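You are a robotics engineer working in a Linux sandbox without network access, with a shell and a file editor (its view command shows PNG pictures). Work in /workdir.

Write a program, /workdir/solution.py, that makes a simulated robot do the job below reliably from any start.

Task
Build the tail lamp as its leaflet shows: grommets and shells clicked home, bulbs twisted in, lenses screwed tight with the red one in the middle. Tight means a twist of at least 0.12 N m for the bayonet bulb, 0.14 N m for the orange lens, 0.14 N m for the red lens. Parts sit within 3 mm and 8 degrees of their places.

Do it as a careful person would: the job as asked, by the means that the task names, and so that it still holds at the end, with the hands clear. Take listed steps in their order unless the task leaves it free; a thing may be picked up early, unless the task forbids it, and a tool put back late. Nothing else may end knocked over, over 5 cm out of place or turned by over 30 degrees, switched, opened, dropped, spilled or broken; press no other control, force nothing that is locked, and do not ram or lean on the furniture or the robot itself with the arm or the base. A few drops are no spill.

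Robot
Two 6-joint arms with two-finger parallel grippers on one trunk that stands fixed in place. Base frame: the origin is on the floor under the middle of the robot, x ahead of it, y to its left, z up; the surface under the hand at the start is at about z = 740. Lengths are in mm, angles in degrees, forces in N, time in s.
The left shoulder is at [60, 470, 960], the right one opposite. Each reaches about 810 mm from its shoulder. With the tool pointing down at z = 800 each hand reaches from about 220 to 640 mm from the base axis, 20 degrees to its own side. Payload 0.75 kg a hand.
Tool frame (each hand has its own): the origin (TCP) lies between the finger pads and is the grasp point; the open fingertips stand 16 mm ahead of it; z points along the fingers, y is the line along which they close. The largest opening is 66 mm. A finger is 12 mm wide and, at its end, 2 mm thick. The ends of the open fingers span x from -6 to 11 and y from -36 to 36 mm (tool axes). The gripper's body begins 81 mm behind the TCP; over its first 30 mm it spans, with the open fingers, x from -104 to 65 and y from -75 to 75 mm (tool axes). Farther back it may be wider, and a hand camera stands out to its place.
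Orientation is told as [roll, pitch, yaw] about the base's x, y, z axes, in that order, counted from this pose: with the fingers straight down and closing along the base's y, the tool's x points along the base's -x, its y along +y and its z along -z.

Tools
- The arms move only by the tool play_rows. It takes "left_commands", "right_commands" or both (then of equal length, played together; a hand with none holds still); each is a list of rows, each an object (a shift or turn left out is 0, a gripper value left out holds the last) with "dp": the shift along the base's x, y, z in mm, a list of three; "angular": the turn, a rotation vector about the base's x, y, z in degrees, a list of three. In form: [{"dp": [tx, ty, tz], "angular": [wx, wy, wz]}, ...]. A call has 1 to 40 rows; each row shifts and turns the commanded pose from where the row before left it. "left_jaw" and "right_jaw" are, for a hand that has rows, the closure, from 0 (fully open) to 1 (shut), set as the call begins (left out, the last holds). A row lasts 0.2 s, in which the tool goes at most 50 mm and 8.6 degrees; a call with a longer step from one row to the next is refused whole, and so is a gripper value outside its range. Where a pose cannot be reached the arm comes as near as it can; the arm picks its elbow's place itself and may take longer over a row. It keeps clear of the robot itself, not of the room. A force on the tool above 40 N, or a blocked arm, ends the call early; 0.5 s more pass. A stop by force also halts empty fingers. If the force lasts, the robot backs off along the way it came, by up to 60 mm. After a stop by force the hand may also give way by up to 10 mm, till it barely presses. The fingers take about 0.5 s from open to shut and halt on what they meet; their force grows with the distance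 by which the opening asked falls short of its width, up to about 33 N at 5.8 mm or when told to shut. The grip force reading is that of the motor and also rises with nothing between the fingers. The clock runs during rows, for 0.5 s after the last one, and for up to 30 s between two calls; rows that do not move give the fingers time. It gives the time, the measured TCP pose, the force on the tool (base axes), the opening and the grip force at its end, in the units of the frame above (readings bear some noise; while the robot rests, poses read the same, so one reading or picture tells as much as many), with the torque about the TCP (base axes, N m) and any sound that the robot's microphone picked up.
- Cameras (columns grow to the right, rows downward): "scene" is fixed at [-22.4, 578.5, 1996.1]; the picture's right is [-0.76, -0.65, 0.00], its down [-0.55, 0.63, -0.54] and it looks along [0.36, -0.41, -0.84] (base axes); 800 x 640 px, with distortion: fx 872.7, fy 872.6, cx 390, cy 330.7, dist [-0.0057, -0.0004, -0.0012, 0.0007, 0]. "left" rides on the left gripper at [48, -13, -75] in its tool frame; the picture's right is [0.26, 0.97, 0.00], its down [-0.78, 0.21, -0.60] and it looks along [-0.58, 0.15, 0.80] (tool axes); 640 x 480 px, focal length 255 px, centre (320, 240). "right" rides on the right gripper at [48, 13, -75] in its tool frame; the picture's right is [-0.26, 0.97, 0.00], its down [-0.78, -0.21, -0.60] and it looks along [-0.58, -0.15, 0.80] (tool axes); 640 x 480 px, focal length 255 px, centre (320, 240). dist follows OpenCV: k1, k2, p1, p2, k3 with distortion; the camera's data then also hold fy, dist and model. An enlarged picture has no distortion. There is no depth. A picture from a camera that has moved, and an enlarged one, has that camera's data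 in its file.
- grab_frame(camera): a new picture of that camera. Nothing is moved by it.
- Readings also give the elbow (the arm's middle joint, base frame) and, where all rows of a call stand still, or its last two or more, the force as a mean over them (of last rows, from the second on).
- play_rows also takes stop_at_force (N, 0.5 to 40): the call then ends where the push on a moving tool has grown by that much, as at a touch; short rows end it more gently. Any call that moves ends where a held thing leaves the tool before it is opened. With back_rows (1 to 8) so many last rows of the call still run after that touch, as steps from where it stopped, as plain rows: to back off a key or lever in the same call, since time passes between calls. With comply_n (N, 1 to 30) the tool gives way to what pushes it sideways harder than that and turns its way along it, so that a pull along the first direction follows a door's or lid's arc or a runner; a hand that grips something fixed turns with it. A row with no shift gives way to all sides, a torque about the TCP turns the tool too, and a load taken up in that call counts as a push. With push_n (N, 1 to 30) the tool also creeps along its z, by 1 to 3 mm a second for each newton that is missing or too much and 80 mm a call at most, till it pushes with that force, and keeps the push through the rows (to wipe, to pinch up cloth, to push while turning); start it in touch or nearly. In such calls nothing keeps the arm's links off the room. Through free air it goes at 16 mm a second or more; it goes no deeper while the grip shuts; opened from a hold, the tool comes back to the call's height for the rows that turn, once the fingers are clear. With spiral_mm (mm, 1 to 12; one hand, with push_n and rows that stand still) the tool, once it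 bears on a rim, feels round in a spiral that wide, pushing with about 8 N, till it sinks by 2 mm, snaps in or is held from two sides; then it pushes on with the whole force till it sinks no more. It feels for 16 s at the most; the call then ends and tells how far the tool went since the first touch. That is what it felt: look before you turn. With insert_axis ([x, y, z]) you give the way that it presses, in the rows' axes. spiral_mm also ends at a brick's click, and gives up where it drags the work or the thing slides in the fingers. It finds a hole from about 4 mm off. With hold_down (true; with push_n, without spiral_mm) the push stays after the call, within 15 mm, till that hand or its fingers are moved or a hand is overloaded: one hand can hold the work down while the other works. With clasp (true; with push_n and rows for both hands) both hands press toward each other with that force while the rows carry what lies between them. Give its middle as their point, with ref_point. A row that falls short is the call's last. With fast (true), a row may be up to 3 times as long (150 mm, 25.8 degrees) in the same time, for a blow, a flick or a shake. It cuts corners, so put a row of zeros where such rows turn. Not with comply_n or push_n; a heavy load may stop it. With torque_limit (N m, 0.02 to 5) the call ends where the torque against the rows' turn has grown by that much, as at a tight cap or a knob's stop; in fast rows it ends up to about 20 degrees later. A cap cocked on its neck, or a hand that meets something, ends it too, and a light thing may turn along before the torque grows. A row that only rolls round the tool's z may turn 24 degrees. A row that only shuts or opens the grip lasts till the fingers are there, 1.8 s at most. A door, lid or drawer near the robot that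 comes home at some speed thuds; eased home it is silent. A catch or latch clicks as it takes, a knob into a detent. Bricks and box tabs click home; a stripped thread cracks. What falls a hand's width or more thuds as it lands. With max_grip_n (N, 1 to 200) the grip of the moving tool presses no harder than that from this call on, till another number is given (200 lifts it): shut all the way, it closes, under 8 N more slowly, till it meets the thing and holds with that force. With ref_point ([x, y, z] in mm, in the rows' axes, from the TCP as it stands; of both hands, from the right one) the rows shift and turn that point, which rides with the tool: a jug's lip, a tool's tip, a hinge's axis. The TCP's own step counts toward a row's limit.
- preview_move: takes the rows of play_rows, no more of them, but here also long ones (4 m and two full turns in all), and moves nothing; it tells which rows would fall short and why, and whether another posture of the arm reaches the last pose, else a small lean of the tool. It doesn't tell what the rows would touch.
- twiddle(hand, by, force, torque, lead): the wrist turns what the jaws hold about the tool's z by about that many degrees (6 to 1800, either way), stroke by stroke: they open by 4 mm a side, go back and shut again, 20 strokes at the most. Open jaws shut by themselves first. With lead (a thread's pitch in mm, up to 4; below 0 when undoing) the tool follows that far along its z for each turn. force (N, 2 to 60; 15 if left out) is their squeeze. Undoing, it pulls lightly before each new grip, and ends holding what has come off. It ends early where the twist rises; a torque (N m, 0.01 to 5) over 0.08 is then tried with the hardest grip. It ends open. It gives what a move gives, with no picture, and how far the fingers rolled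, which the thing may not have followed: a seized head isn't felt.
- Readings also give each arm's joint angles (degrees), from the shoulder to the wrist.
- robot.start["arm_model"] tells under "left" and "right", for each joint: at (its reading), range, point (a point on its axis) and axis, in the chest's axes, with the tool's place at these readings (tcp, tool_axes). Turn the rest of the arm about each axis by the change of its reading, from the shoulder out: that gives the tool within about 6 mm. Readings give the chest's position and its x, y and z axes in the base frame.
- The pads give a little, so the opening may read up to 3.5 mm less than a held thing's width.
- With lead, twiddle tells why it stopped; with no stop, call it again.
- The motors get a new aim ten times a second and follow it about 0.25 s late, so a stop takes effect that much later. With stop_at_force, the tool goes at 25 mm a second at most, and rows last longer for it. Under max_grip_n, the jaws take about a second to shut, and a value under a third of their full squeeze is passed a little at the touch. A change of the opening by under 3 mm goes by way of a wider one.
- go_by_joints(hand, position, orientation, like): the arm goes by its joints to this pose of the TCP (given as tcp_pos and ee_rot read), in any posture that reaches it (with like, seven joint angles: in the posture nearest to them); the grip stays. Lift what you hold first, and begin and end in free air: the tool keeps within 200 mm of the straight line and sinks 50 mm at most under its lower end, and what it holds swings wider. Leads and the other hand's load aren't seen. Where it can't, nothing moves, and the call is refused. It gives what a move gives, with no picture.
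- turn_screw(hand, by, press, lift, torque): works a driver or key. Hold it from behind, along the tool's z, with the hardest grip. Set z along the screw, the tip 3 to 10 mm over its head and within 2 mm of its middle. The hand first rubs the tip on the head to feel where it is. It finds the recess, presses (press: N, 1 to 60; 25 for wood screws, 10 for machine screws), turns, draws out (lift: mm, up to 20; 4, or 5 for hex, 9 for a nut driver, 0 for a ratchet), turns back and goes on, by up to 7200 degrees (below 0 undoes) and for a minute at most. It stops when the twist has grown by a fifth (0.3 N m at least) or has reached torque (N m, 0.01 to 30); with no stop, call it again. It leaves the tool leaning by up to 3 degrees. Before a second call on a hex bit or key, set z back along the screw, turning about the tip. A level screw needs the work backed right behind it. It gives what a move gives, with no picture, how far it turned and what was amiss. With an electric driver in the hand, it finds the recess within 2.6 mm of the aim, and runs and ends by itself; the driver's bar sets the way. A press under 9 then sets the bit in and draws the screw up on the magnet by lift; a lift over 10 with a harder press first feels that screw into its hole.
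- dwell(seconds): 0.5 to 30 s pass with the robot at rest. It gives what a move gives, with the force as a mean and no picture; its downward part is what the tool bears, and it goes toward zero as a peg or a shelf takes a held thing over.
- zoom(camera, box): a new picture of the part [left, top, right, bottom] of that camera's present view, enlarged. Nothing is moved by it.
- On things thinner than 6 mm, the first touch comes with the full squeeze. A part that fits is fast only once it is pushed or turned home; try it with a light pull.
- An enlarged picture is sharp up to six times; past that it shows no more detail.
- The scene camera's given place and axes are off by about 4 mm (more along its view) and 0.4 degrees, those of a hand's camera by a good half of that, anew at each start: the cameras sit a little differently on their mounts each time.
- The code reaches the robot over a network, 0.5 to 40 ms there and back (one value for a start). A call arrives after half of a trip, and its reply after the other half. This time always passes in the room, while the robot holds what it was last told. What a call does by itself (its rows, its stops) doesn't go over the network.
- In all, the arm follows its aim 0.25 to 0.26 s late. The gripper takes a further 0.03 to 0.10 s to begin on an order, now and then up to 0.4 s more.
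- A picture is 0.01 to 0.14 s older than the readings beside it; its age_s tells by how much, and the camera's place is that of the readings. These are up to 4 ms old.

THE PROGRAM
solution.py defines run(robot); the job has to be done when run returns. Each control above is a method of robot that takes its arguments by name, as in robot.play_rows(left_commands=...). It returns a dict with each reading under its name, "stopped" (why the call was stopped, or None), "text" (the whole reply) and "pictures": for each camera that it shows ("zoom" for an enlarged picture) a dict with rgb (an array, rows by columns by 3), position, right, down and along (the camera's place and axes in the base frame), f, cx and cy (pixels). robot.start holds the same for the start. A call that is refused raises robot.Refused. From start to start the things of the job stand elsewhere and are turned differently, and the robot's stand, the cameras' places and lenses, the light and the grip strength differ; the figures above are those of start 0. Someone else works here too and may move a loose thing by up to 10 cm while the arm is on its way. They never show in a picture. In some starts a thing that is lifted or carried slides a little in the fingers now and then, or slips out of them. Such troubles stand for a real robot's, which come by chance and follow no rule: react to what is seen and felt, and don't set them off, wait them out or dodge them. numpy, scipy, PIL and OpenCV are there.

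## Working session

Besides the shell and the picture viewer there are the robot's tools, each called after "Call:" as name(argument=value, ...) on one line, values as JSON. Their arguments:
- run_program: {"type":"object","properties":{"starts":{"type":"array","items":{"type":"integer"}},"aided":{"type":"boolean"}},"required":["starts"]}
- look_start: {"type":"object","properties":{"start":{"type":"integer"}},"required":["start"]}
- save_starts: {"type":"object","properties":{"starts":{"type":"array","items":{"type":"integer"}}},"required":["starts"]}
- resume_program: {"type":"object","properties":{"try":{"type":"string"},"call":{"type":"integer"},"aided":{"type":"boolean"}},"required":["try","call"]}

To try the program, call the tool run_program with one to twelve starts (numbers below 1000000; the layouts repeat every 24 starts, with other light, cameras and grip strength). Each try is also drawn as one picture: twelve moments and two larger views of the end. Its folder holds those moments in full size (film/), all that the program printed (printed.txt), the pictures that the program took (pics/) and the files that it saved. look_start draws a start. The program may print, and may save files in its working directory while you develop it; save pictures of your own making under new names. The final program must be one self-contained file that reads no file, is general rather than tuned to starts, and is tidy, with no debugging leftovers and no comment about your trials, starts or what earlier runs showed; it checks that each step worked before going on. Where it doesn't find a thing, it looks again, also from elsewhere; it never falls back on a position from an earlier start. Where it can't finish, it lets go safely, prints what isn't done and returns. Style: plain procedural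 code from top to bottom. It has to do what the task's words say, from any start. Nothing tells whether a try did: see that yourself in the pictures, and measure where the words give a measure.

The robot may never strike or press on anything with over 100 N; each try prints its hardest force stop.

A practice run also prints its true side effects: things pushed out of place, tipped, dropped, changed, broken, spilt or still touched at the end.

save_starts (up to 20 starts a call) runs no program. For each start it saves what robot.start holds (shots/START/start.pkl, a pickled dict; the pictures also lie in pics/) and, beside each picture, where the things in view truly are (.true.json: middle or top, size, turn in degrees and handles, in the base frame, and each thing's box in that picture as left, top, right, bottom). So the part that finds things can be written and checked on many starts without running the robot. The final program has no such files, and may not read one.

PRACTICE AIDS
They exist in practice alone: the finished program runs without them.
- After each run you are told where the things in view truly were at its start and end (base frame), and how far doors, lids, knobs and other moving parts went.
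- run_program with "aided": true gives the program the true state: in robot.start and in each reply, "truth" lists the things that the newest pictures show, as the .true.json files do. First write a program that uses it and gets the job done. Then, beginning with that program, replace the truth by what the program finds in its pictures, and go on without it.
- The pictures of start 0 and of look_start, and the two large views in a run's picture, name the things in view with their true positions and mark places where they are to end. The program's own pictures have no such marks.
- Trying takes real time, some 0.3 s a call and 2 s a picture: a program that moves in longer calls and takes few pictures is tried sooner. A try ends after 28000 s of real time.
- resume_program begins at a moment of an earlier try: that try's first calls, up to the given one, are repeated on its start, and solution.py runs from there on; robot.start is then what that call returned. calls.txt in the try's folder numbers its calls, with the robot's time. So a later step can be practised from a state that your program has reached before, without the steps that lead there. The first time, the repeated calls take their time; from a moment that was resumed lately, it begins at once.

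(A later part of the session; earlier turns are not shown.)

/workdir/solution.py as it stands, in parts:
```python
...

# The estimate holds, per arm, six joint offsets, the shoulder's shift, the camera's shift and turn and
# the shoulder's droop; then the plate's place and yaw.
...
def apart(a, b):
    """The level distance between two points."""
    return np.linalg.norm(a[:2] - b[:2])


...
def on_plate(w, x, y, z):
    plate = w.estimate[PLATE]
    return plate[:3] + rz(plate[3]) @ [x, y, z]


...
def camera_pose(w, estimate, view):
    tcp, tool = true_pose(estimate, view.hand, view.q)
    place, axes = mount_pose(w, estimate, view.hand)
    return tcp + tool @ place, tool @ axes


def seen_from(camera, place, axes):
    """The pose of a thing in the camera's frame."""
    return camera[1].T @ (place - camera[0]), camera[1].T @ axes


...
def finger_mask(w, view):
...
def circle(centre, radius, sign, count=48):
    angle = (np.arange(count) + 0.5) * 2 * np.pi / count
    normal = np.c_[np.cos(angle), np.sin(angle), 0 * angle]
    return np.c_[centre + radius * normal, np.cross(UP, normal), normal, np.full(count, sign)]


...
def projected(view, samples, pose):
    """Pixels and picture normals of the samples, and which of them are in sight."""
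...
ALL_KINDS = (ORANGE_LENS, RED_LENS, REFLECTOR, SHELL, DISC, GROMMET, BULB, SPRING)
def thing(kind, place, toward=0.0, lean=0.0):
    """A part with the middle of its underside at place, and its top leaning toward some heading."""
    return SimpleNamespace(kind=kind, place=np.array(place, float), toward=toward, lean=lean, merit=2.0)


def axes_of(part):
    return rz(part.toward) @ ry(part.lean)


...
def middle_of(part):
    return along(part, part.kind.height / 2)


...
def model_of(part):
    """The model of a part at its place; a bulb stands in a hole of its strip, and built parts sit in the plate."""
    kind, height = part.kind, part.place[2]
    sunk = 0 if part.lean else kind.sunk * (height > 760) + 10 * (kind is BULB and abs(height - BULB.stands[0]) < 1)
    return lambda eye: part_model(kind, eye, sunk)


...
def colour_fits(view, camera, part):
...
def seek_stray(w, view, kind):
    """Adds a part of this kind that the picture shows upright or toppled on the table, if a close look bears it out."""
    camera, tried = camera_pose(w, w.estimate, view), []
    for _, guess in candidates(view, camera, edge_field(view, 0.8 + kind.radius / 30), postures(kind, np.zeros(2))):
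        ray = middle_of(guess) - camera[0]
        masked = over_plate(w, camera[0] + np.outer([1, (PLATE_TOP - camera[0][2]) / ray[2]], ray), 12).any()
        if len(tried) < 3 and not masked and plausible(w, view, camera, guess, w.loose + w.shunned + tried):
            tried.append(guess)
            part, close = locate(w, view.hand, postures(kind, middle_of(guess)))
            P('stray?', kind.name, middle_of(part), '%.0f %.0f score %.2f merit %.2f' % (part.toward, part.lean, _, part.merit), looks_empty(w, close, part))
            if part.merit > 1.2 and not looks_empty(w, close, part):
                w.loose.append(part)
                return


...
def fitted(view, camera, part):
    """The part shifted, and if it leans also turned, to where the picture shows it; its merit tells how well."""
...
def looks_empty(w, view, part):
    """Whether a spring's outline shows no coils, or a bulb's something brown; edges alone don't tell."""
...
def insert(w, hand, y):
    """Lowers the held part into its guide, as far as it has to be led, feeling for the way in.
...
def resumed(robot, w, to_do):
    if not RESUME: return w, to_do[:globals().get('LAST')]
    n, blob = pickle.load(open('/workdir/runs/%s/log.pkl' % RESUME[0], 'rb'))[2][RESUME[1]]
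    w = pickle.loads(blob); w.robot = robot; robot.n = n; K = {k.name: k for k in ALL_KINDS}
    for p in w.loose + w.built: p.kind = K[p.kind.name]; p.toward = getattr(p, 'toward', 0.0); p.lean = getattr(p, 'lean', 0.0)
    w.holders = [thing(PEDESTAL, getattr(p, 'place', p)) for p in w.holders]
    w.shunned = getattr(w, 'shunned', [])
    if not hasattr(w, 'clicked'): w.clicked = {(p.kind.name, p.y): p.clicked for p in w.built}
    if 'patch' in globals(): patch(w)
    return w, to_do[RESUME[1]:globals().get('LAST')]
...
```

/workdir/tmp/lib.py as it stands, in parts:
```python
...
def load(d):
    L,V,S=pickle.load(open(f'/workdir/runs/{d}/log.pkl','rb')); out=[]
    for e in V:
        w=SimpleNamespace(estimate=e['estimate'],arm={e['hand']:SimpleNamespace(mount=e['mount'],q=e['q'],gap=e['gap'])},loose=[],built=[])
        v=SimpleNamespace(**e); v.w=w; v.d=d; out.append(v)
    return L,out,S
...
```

Call:
run_program(starts=[100,101,102,103,104,105,106,107], aided=true)

```text
start 100: the program ran to its end; ended at 648 s after 477 calls; force stops 0; side effects: none; picture: runs/046_start100/film.png
truly, at the start (base frame, mm): coil spring middle [454.0, 343.0, 755.0], turned -98.0 degrees; brown rivet disc middle [511.0, 334.0, 759.0], turned -98.0 degrees; chrome reflector middle [604.0, -199.0, 747.0], turned -108.0 degrees; coil spring middle [446.0, 283.0, 755.0], turned -28.0 degrees; brown rivet disc middle [503.0, 275.0, 759.0], turned -73.0 degrees; chrome reflector middle [518.0, -198.0, 747.0], turned -81.0 degrees; coil spring middle [437.0, 224.0, 755.0], turned 42.0 degrees; brown rivet disc middle [495.0, 216.0, 759.0], turned -48.0 degrees; chrome reflector middle [548.0, -381.0, 747.0], turned -77.0 degrees; holder shell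 middle [569.0, 326.0, 767.0], turned -98.0 degrees; bayonet bulb middle [427.0, -163.0, 762.0], turned -90.0 degrees; orange lens middle [719.0, -231.0, 774.0], turned -68.0 degrees; holder shell middle [560.0, 267.0, 767.0], turned -98.0 degrees; bayonet bulb middle [427.0, -208.0, 762.0], turned -90.0 degrees; red lens middle [651.0, -103.0, 774.0], turned -120.0 degrees; holder shell middle [552.0, 207.0, 767.0], turned -98.0 degrees
truly, at the end (base frame, mm): coil spring middle [495.0, -57.0, 777.0], turned -74.0 degrees; chrome reflector middle [612.0, -6.0, 747.0], turned -77.0 degrees; brown rivet disc middle [495.0, 107.0, 787.0], turned -86.0 degrees; chrome reflector middle [518.0, -198.0, 747.0], turned -81.0 degrees; brown rivet disc middle [495.0, -57.0, 787.0], turned -23.0 degrees; chrome reflector middle [495.0, 107.0, 800.0], turned -72.0 degrees; holder shell middle [495.0, 25.0, 786.0], turned -108.0 degrees; bayonet bulb middle [428.0, -164.0, 762.0], turned -89.0 degrees; orange lens middle [719.0, -231.0, 774.0], turned -68.0 degrees; holder shell middle [495.0, 107.0, 786.0], turned -116.0 degrees; red lens middle [654.0, -106.0, 774.0], turned -123.0 degrees; holder shell middle [654.0, -53.0, 756.0], turned 123.0 degrees; bayonet bulb middle [608.0, -5.0, 755.0], turned 66.0 degrees; orange lens middle [654.0, -358.0, 774.0], turned -86.0 degrees; mounting grommet middle [495.0, 161.0, 768.0], turned -75.0 degrees; mounting grommet middle [495.0, -111.0, 768.0], turned -109.0 degrees
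The tail lamp is built.

start 101: the program ran to its end; ended at 931 s after 704 calls; force stops 0; side effects: none; picture: runs/046_start101/film.png
truly, at the start (base frame, mm): coil spring middle [403.0, 346.0, 755.0], turned -65.0 degrees; brown rivet disc middle [455.0, 370.0, 759.0], turned -65.0 degrees; chrome reflector middle [603.0, -144.0, 747.0], turned -93.0 degrees; coil spring middle [428.0, 292.0, 755.0], turned 5.0 degrees; brown rivet disc middle [480.0, 316.0, 759.0], turned -40.0 degrees; chrome reflector middle [581.0, -277.0, 747.0], turned -109.0 degrees; coil spring middle [453.0, 237.0, 755.0], turned 75.0 degrees; brown rivet disc middle [505.0, 261.0, 759.0], turned -15.0 degrees; chrome reflector middle [493.0, -313.0, 747.0], turned -55.0 degrees; holder shell middle [508.0, 394.0, 767.0], turned -65.0 degrees; bayonet bulb middle [393.0, -62.0, 762.0], turned -73.0 degrees; orange lens middle [682.0, -261.0, 774.0], turned -82.0 degrees; holder shell middle [533.0, 340.0, 767.0], turned -65.0 degrees; bayonet bulb middle [407.0, -105.0, 762.0], turned -73.0 degrees; red lens middle [683.0, -145.0, 774.0], turned -108.0 degrees; holder shell middle [558.0, 285.0, 767.0], turned -65.0 degrees
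truly, at the end (base frame, mm): chrome reflector middle [520.0, 62.0, 775.0], turned 102.0 degrees; brown rivet disc middle [495.0, -57.0, 787.0], turned -111.0 degrees; chrome reflector middle [495.0, 107.0, 800.0], turned -72.0 degrees; coil spring middle [495.0, -58.0, 777.0], turned 15.0 degrees; brown rivet disc middle [495.0, 25.0, 787.0], turned -45.0 degrees; chrome reflector middle [493.0, -313.0, 747.0], turned -55.0 degrees; holder shell middle [495.0, 107.0, 786.0], turned -99.0 degrees; bayonet bulb middle [495.0, 107.0, 810.0], turned 14.0 degrees; orange lens middle [495.0, 107.0, 804.0], turned -73.0 degrees; holder shell middle [495.0, 25.0, 786.0], turned -75.0 degrees; bayonet bulb middle [407.0, -105.0, 762.0], turned -73.0 degrees; red lens middle [683.0, -145.0, 774.0], turned -108.0 degrees; holder shell middle [502.0, -19.0, 783.0], turned 16.0 degrees; bayonet bulb middle [421.0, -147.0, 762.0], turned -72.0 degrees; orange lens middle [657.0, -358.0, 774.0], turned -96.0 degrees; mounting grommet middle [495.0, 161.0, 768.0], turned -91.0 degrees
The tail lamp is built.

start 102: the program ran to its end; ended at 654 s after 462 calls; force stops 0; side effects: none; picture: runs/046_start102/film.png
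truly, at the start (base frame, mm): coil spring middle [451.0, 369.0, 755.0], turned -114.0 degrees; brown rivet disc middle [504.0, 345.0, 759.0], turned -114.0 degrees; chrome reflector middle [536.0, -145.0, 747.0], turned -88.0 degrees; coil spring middle [426.0, 314.0, 755.0], turned -44.0 degrees; brown rivet disc middle [479.0, 291.0, 759.0], turned -89.0 degrees; chrome reflector middle [551.0, -285.0, 747.0], turned -86.0 degrees; coil spring middle [402.0, 260.0, 755.0], turned 26.0 degrees; brown rivet disc middle [455.0, 236.0, 759.0], turned -64.0 degrees; chrome reflector middle [544.0, -382.0, 747.0], turned -91.0 degrees; holder shell middle [557.0, 321.0, 767.0], turned -114.0 degrees; bayonet bulb middle [473.0, -145.0, 762.0], turned -109.0 degrees; orange lens middle [719.0, -223.0, 774.0], turned -80.0 degrees; holder shell middle [532.0, 267.0, 767.0], turned -114.0 degrees; bayonet bulb middle [458.0, -187.0, 762.0], turned -109.0 degrees; red lens middle [616.0, -167.0, 774.0], turned -74.0 degrees; holder shell middle [507.0, 212.0, 767.0], turned -114.0 degrees
truly, at the end (base frame, mm): coil spring middle [496.0, -57.0, 777.0], turned -89.0 degrees; chrome reflector middle [536.0, -145.0, 747.0], turned -88.0 degrees; brown rivet disc middle [495.0, 107.0, 787.0], turned -105.0 degrees; chrome reflector middle [495.0, 107.0, 800.0], turned -93.0 degrees; brown rivet disc middle [495.0, -57.0, 787.0], turned -35.0 degrees; chrome reflector middle [595.0, -40.0, 747.0], turned 101.0 degrees; bayonet bulb middle [473.0, -144.0, 762.0], turned -110.0 degrees; orange lens middle [719.0, -223.0, 774.0], turned -80.0 degrees; holder shell middle [495.0, 107.0, 786.0], turned -135.0 degrees; bayonet bulb middle [458.0, -186.0, 762.0], turned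 -110.0 degrees; red lens middle [616.0, -167.0, 774.0], turned -74.0 degrees; holder shell middle [495.0, 25.0, 786.0], turned -140.0 degrees; bayonet bulb middle [498.0, 117.0, 813.0], turned -175.0 degrees; orange lens middle [696.0, -320.0, 774.0], turned -106.0 degrees; mounting grommet middle [495.0, 161.0, 768.0], turned -101.0 degrees; mounting grommet middle [495.0, -111.0, 768.0], turned -104.0 degrees
The tail lamp is built.

start 103: the program ran to its end; ended at 620 s after 463 calls; force stops 0; side effects: none; picture: runs/046_start103/film.png
truly, at the start (base frame, mm): coil spring middle [436.0, 408.0, 755.0], turned -91.0 degrees; brown rivet disc middle [494.0, 406.0, 759.0], turned -91.0 degrees; chrome reflector middle [546.0, -206.0, 747.0], turned -94.0 degrees; coil spring middle [434.0, 348.0, 755.0], turned -21.0 degrees; brown rivet disc middle [492.0, 346.0, 759.0], turned -66.0 degrees; chrome reflector middle [538.0, -288.0, 747.0], turned -97.0 degrees; coil spring middle [433.0, 288.0, 755.0], turned 49.0 degrees; brown rivet disc middle [491.0, 286.0, 759.0], turned -41.0 degrees; chrome reflector middle [469.0, -383.0, 747.0], turned -110.0 degrees; holder shell middle [552.0, 405.0, 767.0], turned -91.0 degrees; bayonet bulb middle [340.0, -158.0, 762.0], turned -53.0 degrees; orange lens middle [653.0, -247.0, 774.0], turned -125.0 degrees; holder shell middle [550.0, 345.0, 767.0], turned -91.0 degrees; bayonet bulb middle [367.0, -194.0, 762.0], turned -53.0 degrees; red lens middle [633.0, -130.0, 774.0], turned -70.0 degrees; holder shell middle [549.0, 285.0, 767.0], turned -91.0 degrees
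truly, at the end (base frame, mm): brown rivet disc middle [495.0, 107.0, 787.0], turned -122.0 degrees; chrome reflector middle [509.0, 68.0, 778.0], turned 22.0 degrees; chrome reflector middle [538.0, -288.0, 747.0], turned -97.0 degrees; coil spring middle [495.0, -57.0, 777.0], turned -26.0 degrees; brown rivet disc middle [495.0, -57.0, 787.0], turned -118.0 degrees; chrome reflector middle [494.0, 107.0, 800.0], turned -87.0 degrees; holder shell middle [495.0, 25.0, 786.0], turned -129.0 degrees; bayonet bulb middle [237.0, 84.0, 749.0], turned 111.0 degrees; orange lens middle [653.0, -247.0, 774.0], turned -125.0 degrees; holder shell middle [495.0, 107.0, 786.0], turned -116.0 degrees; bayonet bulb middle [366.0, -192.0, 762.0], turned -53.0 degrees; red lens middle [633.0, -130.0, 774.0], turned -70.0 degrees; holder shell middle [616.0, -46.0, 759.0], turned -23.0 degrees; bayonet bulb middle [393.0, -228.0, 762.0], turned -53.0 degrees; orange lens middle [643.0, -366.0, 774.0], turned -103.0 degrees; mounting grommet middle [495.0, 161.0, 768.0], turned -15.0 degrees
The tail lamp is built.

start 104: the program ran to its end; ended at 900 s after 618 calls; force stops 0; side effects: none; picture: runs/046_start104/film.png
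truly, at the start (base frame, mm): coil spring middle [337.0, 323.0, 755.0], turned -80.0 degrees; brown rivet disc middle [394.0, 333.0, 759.0], turned -80.0 degrees; chrome reflector middle [563.0, -149.0, 747.0], turned -85.0 degrees; coil spring middle [347.0, 264.0, 755.0], turned -10.0 degrees; brown rivet disc middle [405.0, 274.0, 759.0], turned -55.0 degrees; chrome reflector middle [577.0, -225.0, 747.0], turned -83.0 degrees; coil spring middle [358.0, 205.0, 755.0], turned 60.0 degrees; brown rivet disc middle [415.0, 215.0, 759.0], turned -30.0 degrees; chrome reflector middle [516.0, -389.0, 747.0], turned -86.0 degrees; holder shell middle [451.0, 343.0, 767.0], turned -80.0 degrees; bayonet bulb middle [378.0, -145.0, 762.0], turned -65.0 degrees; orange lens middle [656.0, -251.0, 774.0], turned -63.0 degrees; holder shell middle [462.0, 284.0, 767.0], turned -80.0 degrees; bayonet bulb middle [397.0, -186.0, 762.0], turned -65.0 degrees; red lens middle [645.0, -82.0, 774.0], turned -76.0 degrees; holder shell middle [472.0, 225.0, 767.0], turned -80.0 degrees
truly, at the end (base frame, mm): brown rivet disc middle [495.0, 107.0, 787.0], turned -101.0 degrees; chrome reflector middle [495.0, 25.0, 800.0], turned -86.0 degrees; brown rivet disc middle [495.0, 25.0, 787.0], turned -100.0 degrees; chrome reflector middle [483.0, 68.0, 778.0], turned 86.0 degrees; brown rivet disc middle [495.0, -57.0, 787.0], turned -110.0 degrees; chrome reflector middle [495.0, 108.0, 800.0], turned -2.0 degrees; holder shell middle [495.0, 107.0, 786.0], turned -101.0 degrees; bayonet bulb middle [432.0, 161.0, 749.0], turned 75.0 degrees; orange lens middle [656.0, -251.0, 774.0], turned -63.0 degrees; holder shell middle [495.0, 25.0, 786.0], turned -70.0 degrees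; bayonet bulb middle [395.0, -185.0, 762.0], turned -66.0 degrees; red lens middle [645.0, -82.0, 774.0], turned -76.0 degrees; holder shell middle [495.0, -57.0, 786.0], turned -56.0 degrees; bayonet bulb middle [498.0, 16.0, 816.0], turned -100.0 degrees; orange lens middle [610.0, -366.0, 774.0], turned -88.0 degrees; mounting grommet middle [495.0, 161.0, 768.0], turned -16.0 degrees
The tail lamp is built.

start 105: the program ran to its end; ended at 733 s after 529 calls; force stops 0; side effects: none; picture: runs/046_start105/film.png
truly, at the start (base frame, mm): coil spring middle [419.0, 331.0, 755.0], turned -75.0 degrees; brown rivet disc middle [475.0, 347.0, 759.0], turned -75.0 degrees; chrome reflector middle [552.0, -157.0, 747.0], turned -100.0 degrees; coil spring middle [435.0, 274.0, 755.0], turned -5.0 degrees; brown rivet disc middle [491.0, 289.0, 759.0], turned -50.0 degrees; chrome reflector middle [618.0, -274.0, 747.0], turned -93.0 degrees; coil spring middle [450.0, 216.0, 755.0], turned 65.0 degrees; brown rivet disc middle [506.0, 231.0, 759.0], turned -25.0 degrees; chrome reflector middle [534.0, -314.0, 747.0], turned -82.0 degrees; holder shell middle [531.0, 362.0, 767.0], turned -75.0 degrees; bayonet bulb middle [466.0, -178.0, 762.0], turned -101.0 degrees; orange lens middle [699.0, -255.0, 774.0], turned -98.0 degrees; holder shell middle [547.0, 304.0, 767.0], turned -75.0 degrees; bayonet bulb middle [457.0, -222.0, 762.0], turned -101.0 degrees; red lens middle [619.0, -44.0, 774.0], turned -89.0 degrees; holder shell middle [562.0, 246.0, 767.0], turned -75.0 degrees
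truly, at the end (base frame, mm): coil spring middle [495.0, -57.0, 777.0], turned -74.0 degrees; chrome reflector middle [552.0, -157.0, 747.0], turned -100.0 degrees; brown rivet disc middle [495.0, 25.0, 787.0], turned -67.0 degrees; chrome reflector middle [495.0, 25.0, 800.0], turned -59.0 degrees; brown rivet disc middle [495.0, -57.0, 787.0], turned -87.0 degrees; chrome reflector middle [495.0, 107.0, 800.0], turned -85.0 degrees; holder shell middle [498.0, -20.0, 782.0], turned 79.0 degrees; bayonet bulb middle [467.0, -178.0, 762.0], turned -100.0 degrees; orange lens middle [699.0, -255.0, 774.0], turned -98.0 degrees; holder shell middle [495.0, 25.0, 786.0], turned -91.0 degrees; bayonet bulb middle [504.0, 29.0, 813.0], turned -79.0 degrees; red lens middle [619.0, -44.0, 774.0], turned -89.0 degrees; holder shell middle [495.0, 107.0, 786.0], turned -88.0 degrees; bayonet bulb middle [500.0, 116.0, 814.0], turned -86.0 degrees; orange lens middle [628.0, -383.0, 774.0], turned -79.0 degrees; mounting grommet middle [495.0, -111.0, 768.0], turned -113.0 degrees
The tail lamp is built.

start 106: the program ran to its end; ended at 683 s after 517 calls; force stops 0; side effects: none; picture: runs/046_start106/film.png
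truly, at the start (base frame, mm): coil spring middle [404.0, 345.0, 755.0], turned -61.0 degrees; brown rivet disc middle [455.0, 373.0, 759.0], turned -61.0 degrees; chrome reflector middle [533.0, -167.0, 747.0], turned -89.0 degrees; coil spring middle [433.0, 292.0, 755.0], turned 9.0 degrees; brown rivet disc middle [484.0, 320.0, 759.0], turned -36.0 degrees; chrome reflector middle [532.0, -248.0, 747.0], turned -75.0 degrees; coil spring middle [462.0, 240.0, 755.0], turned 79.0 degrees; brown rivet disc middle [513.0, 268.0, 759.0], turned -11.0 degrees; chrome reflector middle [469.0, -346.0, 747.0], turned -78.0 degrees; holder shell middle [505.0, 401.0, 767.0], turned -61.0 degrees; bayonet bulb middle [350.0, -128.0, 762.0], turned -55.0 degrees; orange lens middle [654.0, -237.0, 774.0], turned -85.0 degrees; holder shell middle [534.0, 348.0, 767.0], turned -61.0 degrees; bayonet bulb middle [376.0, -165.0, 762.0], turned -55.0 degrees; red lens middle [608.0, -154.0, 774.0], turned -85.0 degrees; holder shell middle [563.0, 296.0, 767.0], turned -61.0 degrees
truly, at the end (base frame, mm): brown rivet disc middle [495.0, -57.0, 787.0], turned -140.0 degrees; chrome reflector middle [469.0, -27.0, 779.0], turned 51.0 degrees; brown rivet disc middle [495.0, 107.0, 787.0], turned -84.0 degrees; chrome reflector middle [532.0, -248.0, 747.0], turned -75.0 degrees; brown rivet disc middle [495.0, 25.0, 787.0], turned -45.0 degrees; chrome reflector middle [495.0, 107.0, 800.0], turned -61.0 degrees; holder shell middle [495.0, 25.0, 786.0], turned -93.0 degrees; bayonet bulb middle [495.0, 107.0, 810.0], turned -24.0 degrees; orange lens middle [654.0, -237.0, 774.0], turned -85.0 degrees; holder shell middle [495.0, 107.0, 786.0], turned -86.0 degrees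; bayonet bulb middle [375.0, -164.0, 762.0], turned -56.0 degrees; red lens middle [608.0, -154.0, 774.0], turned -85.0 degrees; holder shell middle [521.0, -24.0, 784.0], turned -32.0 degrees; bayonet bulb middle [401.0, -201.0, 762.0], turned -56.0 degrees; orange lens middle [495.0, 107.0, 804.0], turned -86.0 degrees; mounting grommet middle [495.0, 161.0, 768.0], turned 10.0 degrees
The tail lamp is built.

start 107: the program ran to its end; ended at 730 s after 528 calls; force stops 0; side effects: none; picture: runs/046_start107/film.png
truly, at the start (base frame, mm): coil spring middle [335.0, 382.0, 755.0], turned -69.0 degrees; brown rivet disc middle [389.0, 403.0, 759.0], turned -69.0 degrees; chrome reflector middle [497.0, -209.0, 747.0], turned -86.0 degrees; coil spring middle [357.0, 326.0, 755.0], turned 1.0 degrees; brown rivet disc middle [411.0, 347.0, 759.0], turned -44.0 degrees; chrome reflector middle [499.0, -279.0, 747.0], turned -83.0 degrees; coil spring middle [379.0, 270.0, 755.0], turned 71.0 degrees; brown rivet disc middle [433.0, 291.0, 759.0], turned -19.0 degrees; chrome reflector middle [488.0, -370.0, 747.0], turned -88.0 degrees; holder shell middle [443.0, 424.0, 767.0], turned -69.0 degrees; bayonet bulb middle [358.0, -182.0, 762.0], turned -75.0 degrees; orange lens middle [669.0, -247.0, 774.0], turned -92.0 degrees; holder shell middle [465.0, 368.0, 767.0], turned -69.0 degrees; bayonet bulb middle [370.0, -226.0, 762.0], turned -75.0 degrees; red lens middle [615.0, -134.0, 774.0], turned -82.0 degrees; holder shell middle [487.0, 312.0, 767.0], turned -69.0 degrees
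truly, at the end (base frame, mm): brown rivet disc middle [495.0, 107.0, 787.0], turned -101.0 degrees; chrome reflector middle [495.0, 25.0, 800.0], turned 29.0 degrees; brown rivet disc middle [495.0, 25.0, 787.0], turned -130.0 degrees; chrome reflector middle [499.0, -279.0, 747.0], turned -83.0 degrees; coil spring middle [495.0, -58.0, 777.0], turned -6.0 degrees; brown rivet disc middle [495.0, -58.0, 787.0], turned -103.0 degrees; chrome reflector middle [495.0, 107.0, 800.0], turned -11.0 degrees; holder shell middle [495.0, 107.0, 786.0], turned -102.0 degrees; bayonet bulb middle [600.0, 52.0, 749.0], turned -174.0 degrees; orange lens middle [669.0, -247.0, 774.0], turned -92.0 degrees; holder shell middle [495.0, 25.0, 786.0], turned -70.0 degrees; bayonet bulb middle [372.0, -226.0, 762.0], turned -75.0 degrees; red lens middle [615.0, -134.0, 774.0], turned -82.0 degrees; holder shell middle [502.0, -16.0, 782.0], turned 67.0 degrees; bayonet bulb middle [263.0, -158.0, 749.0], turned 137.0 degrees; orange lens middle [638.0, -359.0, 774.0], turned -104.0 degrees
The tail lamp is built.
```

```bash
cd /workdir; for s in 100 101 102 103 104 105 106 107; do echo == $s; grep -h "DROP\|LANDED\|COCKED\|TROUBLE\|GIVEN\|Trace" runs/046_start$s/notes.txt | grep -v "on purpose\|gone:" | cut -c1-170 | sed 's/array//g; s/  */ /g'; done
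```

```text
== 100
[298 389s] DROP ('shell', -82.0) [ 6.1 0.5 51.8] tilt 32.0 32.0
[308 407s] LANDED shell -82.0 [(([146.4, 22.7, -10. ]), 90)]
[308 407s] GIVEN UP shell
[438 577s] DROP ('reflector', 0.0) [ 1.7 -3.8 42.6] tilt 23.0 23.0
[448 595s] LANDED reflector 0.0 [(([111. , -29.3, -19. ]), 0)]
[448 595s] GIVEN UP reflector
[463 623s] DROP ('bulb', 82.0) [-4. 6.5 42.9] tilt 43.0 41.0
[473 640s] LANDED bulb 82.0 []
[473 640s] GIVEN UP bulb
== 101
[331 467s] DROP ('shell', -82.0) [-1.6 -2.5 43.4] tilt 31.0 29.0
[341 484s] LANDED shell -82.0 [(([ 8.2, 44. , 17. ]), 116)]
[341 484s] GIVEN UP shell
[449 621s] DROP ('reflector', 0.0) [-1. 4.9 39.6] tilt 23.0 23.0
[459 638s] LANDED reflector 0.0 [(([ 7.6, 48. , 20. ]), 133), (([ -1.4, -332. , -19. ]), 0)]
[459 638s] GIVEN UP reflector
[473 658s] DROP ('bulb', 82.0) [-1.1 -3.4 37.8] tilt 14.0 14.0
[482 666s] LANDED bulb 82.0 [(([ 4.1, 15. , 47. ]), 74)]
[482 666s] COCKED bulb under [-3.5 -6.8 42.7] middle [ 4.6 9.2 47.3] toward 63 lean 76 merit 1.22
[523 729s] DROP ('orange lens', 82.0) [-5.9 0.3 52.9] tilt 41.0 41.0
[533 746s] LANDED orange lens 82.0 [(([-25.9, 6. , 53. ]), 52)]
[533 746s] COCKED orange lens under [ 1.2 -0.9 32.1] middle [-25.6 0.3 52.9] toward 177 lean 52 merit 1.72
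[631 847s] TROUBLE the orange lens does not go in
== 102
[294 402s] DROP ('shell', -82.0) [-4.1 -0.1 44.3] tilt 32.0 32.0
[304 420s] LANDED shell -82.0 [(([-127.6, 27.3, -7. ]), 0)]
[304 420s] GIVEN UP shell
[424 584s] DROP ('reflector', 0.0) [ 5.1 -4.6 39.3] tilt 26.0 26.0
[434 601s] LANDED reflector 0.0 [(([ 98.5, -68.9, -19. ]), 180)]
[434 601s] GIVEN UP reflector
[448 629s] DROP ('bulb', 82.0) [-1.6 -1.7 35.3] tilt 44.0 44.0
[458 646s] LANDED bulb 82.0 []
[458 646s] GIVEN UP bulb
== 103
[297 397s] DROP ('shell', -82.0) [ 5.5 5.5 51.7] tilt 32.0 32.0
[307 415s] LANDED shell -82.0 [(([115.4, 8.3, -7. ]), 180)]
[307 415s] GIVEN UP shell
[425 563s] DROP ('reflector', 0.0) [ 0.7 8.4 37.9] tilt 28.0 26.0
[435 580s] LANDED reflector 0.0 [(([ 8.4, 40.3, 12. ]), 167), (([ 37.4, -315.7, -19. ]), 0)]
[435 580s] GIVEN UP reflector
[450 603s] DROP ('bulb', 82.0) [-7.4 1.9 38. ] tilt 32.0 32.0
[459 612s] LANDED bulb 82.0 [(([-263.2, -25.7, -17. ]), 85)]
[459 612s] GIVEN UP bulb
== 104
[299 398s] DROP ('shell', -82.0) [ 2.8 -1.3 51.8] tilt 32.0 32.0
[426 560s] DROP ('reflector', 0.0) [-0.6 1.8 37.8] tilt 23.0 23.0
[436 576s] LANDED reflector 0.0 [(([-6.9, 16.2, 41. ]), 32), (([-3.9, 93.2, 34. ]), 0), (([ 64.1, -162.8, -19. ]), 0)]
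[436 576s] COCKED reflector under [ 1.7 8.5 35.2] middle [-1.8 7.5 41.2] toward 196 lean 31 merit 0.91
[566 810s] TROUBLE no reflector was found within reach
[566 810s] GIVEN UP reflector
[581 836s] DROP ('bulb', 82.0) [-2.7 5.5 32.7] tilt 35.0 35.0
[590 846s] LANDED bulb 82.0 [(([-68.2, 65.3, -17. ]), 85), (([-105.2, -280.7, -4. ]), 0)]
[590 846s] GIVEN UP bulb
[604 874s] DROP ('bulb', 0.0) [ 0.2 5.3 41.9] tilt 25.0 23.0
[614 892s] LANDED bulb 0.0 [(([-66.8, 147.3, -17. ]), 85), (([-103.8, -198.7, -4. ]), 0)]
[614 892s] GIVEN UP bulb
== 105
[308 402s] DROP ('shell', -82.0) [-5.5 3.1 47.3] tilt 32.0 32.0
[318 420s] LANDED shell -82.0 [(([-1.9, 35.3, 16. ]), 90), (([ 46.1, 359.3, 1. ]), 0)]
[318 420s] GIVEN UP shell
[435 568s] DROP ('reflector', 0.0) [ 0.1 -1.8 40.2] tilt 26.0 26.0
[445 586s] LANDED reflector 0.0 [(([-3.6, -4.7, 41. ]), 26)]
[445 586s] COCKED reflector under [ 0.3 -0.5 34.9] middle [ 1.2 -3.4 41.2] toward 287 lean 26 merit 1.52
[489 645s] DROP ('bulb', 82.0) [-3.4 -1. 44.6] tilt 44.0 44.0
[499 661s] LANDED bulb 82.0 []
[499 661s] GIVEN UP bulb
[515 689s] DROP ('bulb', 0.0) [-3.9 -0.4 42.7] tilt 26.0 26.0
[525 706s] LANDED bulb 0.0 [(([ 4.6, 2.1, 47. ]), 73)]
[525 706s] COCKED bulb under [-6.4 -2.9 42.2] middle [10.4 3.7 46.3] toward 22 lean 77 merit 1.36
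[525 706s] TROUBLE no bulb can be reached
[525 706s] GIVEN UP bulb
== 106
[308 398s] DROP ('shell', -82.0) [ 2.9 4.8 54.2] tilt 32.0 32.0
[318 416s] LANDED shell -82.0 [(([26.9, 30.8, 18. ]), 107)]
[318 416s] GIVEN UP shell
[432 559s] DROP ('reflector', 0.0) [-1.2 -2.5 39.2] tilt 23.0 23.0
[442 577s] LANDED reflector 0.0 [(([-25.2, -54.3, 13. ]), 173)]
[442 577s] GIVEN UP reflector
[456 598s] DROP ('bulb', 82.0) [-6.2 -1.3 37.9] tilt 26.0 26.0
[465 607s] LANDED bulb 82.0 [(([-6.9, -2.3, 57. ]), 0)]
[465 607s] COCKED bulb under [-7.5 -0.2 39.2] middle [-7.5 -0.2 57.7] toward 103 lean -0 merit 1.52
[507 662s] DROP ('orange lens', 82.0) [ 0.3 -2.1 58.8] tilt 44.0 44.0
== 107
[324 436s] DROP ('shell', -82.0) [-4.4 4.2 45.7] tilt 29.0 29.0
[334 453s] LANDED shell -82.0 [(([ 8.9, 38.3, 16. ]), 90)]
[334 453s] GIVEN UP shell
[442 592s] DROP ('reflector', 0.0) [-5.9 0.4 34.9] tilt 23.0 23.0
[452 609s] LANDED reflector 0.0 [(([-16.3, -4.7, 29. ]), 77)]
[452 609s] COCKED reflector under [-12.5 -1.7 27.6] middle [-19.3 -2.4 29.2] toward 186 lean 77 merit 1.54
[491 668s] DROP ('bulb', 82.0) [-3.4 -0.3 40.4] tilt 38.0 38.0
[500 678s] LANDED bulb 82.0 [(([108.1, -57.6, -17. ]), 85)]
[500 678s] GIVEN UP bulb
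[514 705s] DROP ('bulb', 0.0) [ 1.2 3.8 45.1] tilt 26.0 26.0
[524 721s] LANDED bulb 0.0 [(([107.7, 24.4, -17. ]), 85)]
[524 721s] GIVEN UP bulb
```

```bash
cd /workdir && cat > tmp/ck.py <<'EOF'
import sys,pickle,glob,time
sys.path.insert(0,'/workdir')
import solution as S
from solution import *
from PIL import Image, ImageDraw
K={k.name:k for k in ALL_KINDS}
def world(v):
    w=SimpleNamespace(estimate=v['estimate'],arm={v['hand']:SimpleNamespace(mount=v['mount'])})
    rgb=cv2.imdecode(v['png'],1)
    view=SimpleNamespace(hand=v['hand'],gap=v['gap'],rgb=rgb,f=v['f'],centre=v['centre'],q=v['q'])
    view.image=cv2.GaussianBlur(rgb.astype(np.float32),(0,0),0.7); view.mask=finger_mask(w,view)
    return w,view
HOOK={'shell':20,'reflector':34,'bulb':41,'orange lens':34,'red lens':34}
tiles=[]
for d in sorted(glob.glob('runs/%s_start*'%sys.argv[1])):
    LOG,V,_=pickle.load(open(d+'/log.pkl','rb'))
    for v in V:
        if v['tag'] and v['tag'][0]=='cocked':
            kind,y=K[v['tag'][1]],v['tag'][2]
            w,view=world(v); cam=camera_pose(w,w.estimate,view); axis=on_plate(w,0,y,0)
            t=time.time()
            G=[thing(kind,on_plate(w,0,y,HOOK[kind.name]),toward,lean) for lean in (12,28,44,60,76) for toward in range(0,360,20)]
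            R=sorted((fitted(view,cam,g) for g in G),key=lambda p:-p.merit); p=R[0]
            word=dict(shell='holder',reflector='chrome',bulb='bayonet').get(kind.name,kind.name)
            T=[(np.array(q['centre'])-axis,q['tilt']) for q in v['truth'] if q['name'].startswith(word) and apart(np.array(q['centre']),axis)<60]
            print(d[-3:],kind.name,y,'merit %.2f'%p.merit,'mid',middle_of(p)-axis,'tw %.0f lean %.0f'%(p.toward,p.lean),colour_fits(view,cam,p),looks_empty(w,view,p),'T',T,'%.0fs'%(time.time()-t),flush=True)
            pose=seen_from(cam,p.place,axes_of(p)); at,_,s=projected(view,model_of(p)(-pose[1].T@pose[0]),pose)
            im=view.rgb.copy()
            for a in at[s]: cv2.circle(im,(int(a[0]),int(a[1])),2,(0,255,0),-1)
            im=cv2.resize(im,(320,240)); cv2.putText(im,'%s %s %.2f'%(d[-3:],kind.name,p.merit),(3,14),0,0.5,(255,255,0),1); tiles.append(im)
while len(tiles)%6: tiles.append(tiles[0]*0)
Image.fromarray(np.vstack([np.hstack(tiles[i:i+6]) for i in range(0,len(tiles),6)])).save('tmp/ck.png')
EOF
python3 tmp/ck.py 046 2>&1 | sed 's/array//g; s/  */ /g'
```

```text
100 shell -82.0 merit 1.05 mid [-9. -5.4 39.6] tw 220 lean 8 False False T [] 3s
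100 reflector 0.0 merit 0.98 mid [ 6. 5.1 37.1] tw -0 lean 60 True False T [] 3s
100 bulb 82.0 merit 1.27 mid [-5.2 3.1 55.7] tw 141 lean 26 False True T [] 3s
101 shell -82.0 merit 0.95 mid [-8.8 -4.9 37.7] tw 194 lean 9 False False T [(([ 8.2, 44. , 17. ]), 116)] 3s
101 reflector 0.0 merit 1.06 mid [ 7.5 7.4 38. ] tw -0 lean 62 False False T [(([ 7.6, 48. , 20. ]), 133)] 3s
101 bulb 82.0 merit 1.22 mid [ 4.7 9.1 47.1] tw 63 lean 76 True False T [(([ 4.1, 15. , 47. ]), 74)] 3s
101 orange lens 82.0 merit 1.71 mid [-25.7 0.3 52.6] tw 178 lean 53 True False T [(([-25.9, 6. , 53. ]), 52)] 2s
102 shell -82.0 merit 1.05 mid [-9.4 -6.7 37.5] tw 188 lean 10 False False T [] 3s
102 reflector 0.0 merit 0.97 mid [ 6.7 6.8 37.3] tw 0 lean 61 True False T [] 3s
102 bulb 82.0 merit 1.01 mid [ 2.2 10.4 50.6] tw 79 lean 61 True False T [] 3s
103 shell -82.0 merit 1.04 mid [-9.6 -4.5 38. ] tw 195 lean 10 False False T [] 3s
103 reflector 0.0 merit 0.86 mid [ 6. 1. 38.5] tw 0 lean 61 True False T [(([ 8.4, 40.3, 12. ]), 167)] 3s
103 bulb 82.0 merit 1.23 mid [-4.3 1.6 57.6] tw 162 lean 11 False True T [] 3s
104 reflector 0.0 merit 1.38 mid [-2.8 5.1 41.6] tw 121 lean 32 True False T [(([-6.9, 16.2, 41. ]), 32)] 3s
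104 bulb 82.0 merit 1.21 mid [-6.3 1.3 57. ] tw 179 lean 26 False True T [] 3s
104 bulb 0.0 merit 1.13 mid [ 4.2 -10.9 48.6] tw 297 lean 77 True False T [] 3s
105 shell -82.0 merit 1.04 mid [-10.6 -4.6 42.4] tw 236 lean 11 False False T [(([-1.9, 35.3, 16. ]), 90)] 3s
105 reflector 0.0 merit 1.51 mid [ 1.2 -3.4 41.2] tw 287 lean 26 True False T [(([-3.6, -4.7, 41. ]), 26)] 3s
105 bulb 82.0 merit 1.39 mid [ 5.8 8.8 46.9] tw 54 lean 78 True False T [] 3s
105 bulb 0.0 merit 1.35 mid [10.7 3.6 45.9] tw 22 lean 77 True False T [(([ 4.6, 2.1, 47. ]), 73)] 3s
106 shell -82.0 merit 1.09 mid [-8.7 -5.7 38.3] tw 173 lean 9 False False T [(([26.9, 30.8, 18. ]), 107)] 3s
106 reflector 0.0 merit 1.06 mid [ 6.7 -0.6 38.7] tw -0 lean 62 True False T [(([-25.2, -54.3, 13. ]), 173)] 3s
106 bulb 82.0 merit 1.14 mid [-4.2 -1.7 58.4] tw 156 lean 27 True False T [(([-6.9, -2.3, 57. ]), 0)] 3s
107 shell -82.0 merit 1.14 mid [-9.9 -4.2 39.6] tw 237 lean 10 False False T [(([ 8.9, 38.3, 16. ]), 90)] 3s
107 reflector 0.0 merit 0.72 mid [ 6.6 4. 39.4] tw 0 lean 61 True False T [(([-16.3, -4.7, 29. ]), 77)] 3s
107 bulb 82.0 merit 1.29 mid [-4.1 1.1 58. ] tw 178 lean 13 False True T [] 3s
107 bulb 0.0 merit 1.24 mid [-6.5 4.9 57.6] tw 138 lean 44 False True T [] 3s
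```

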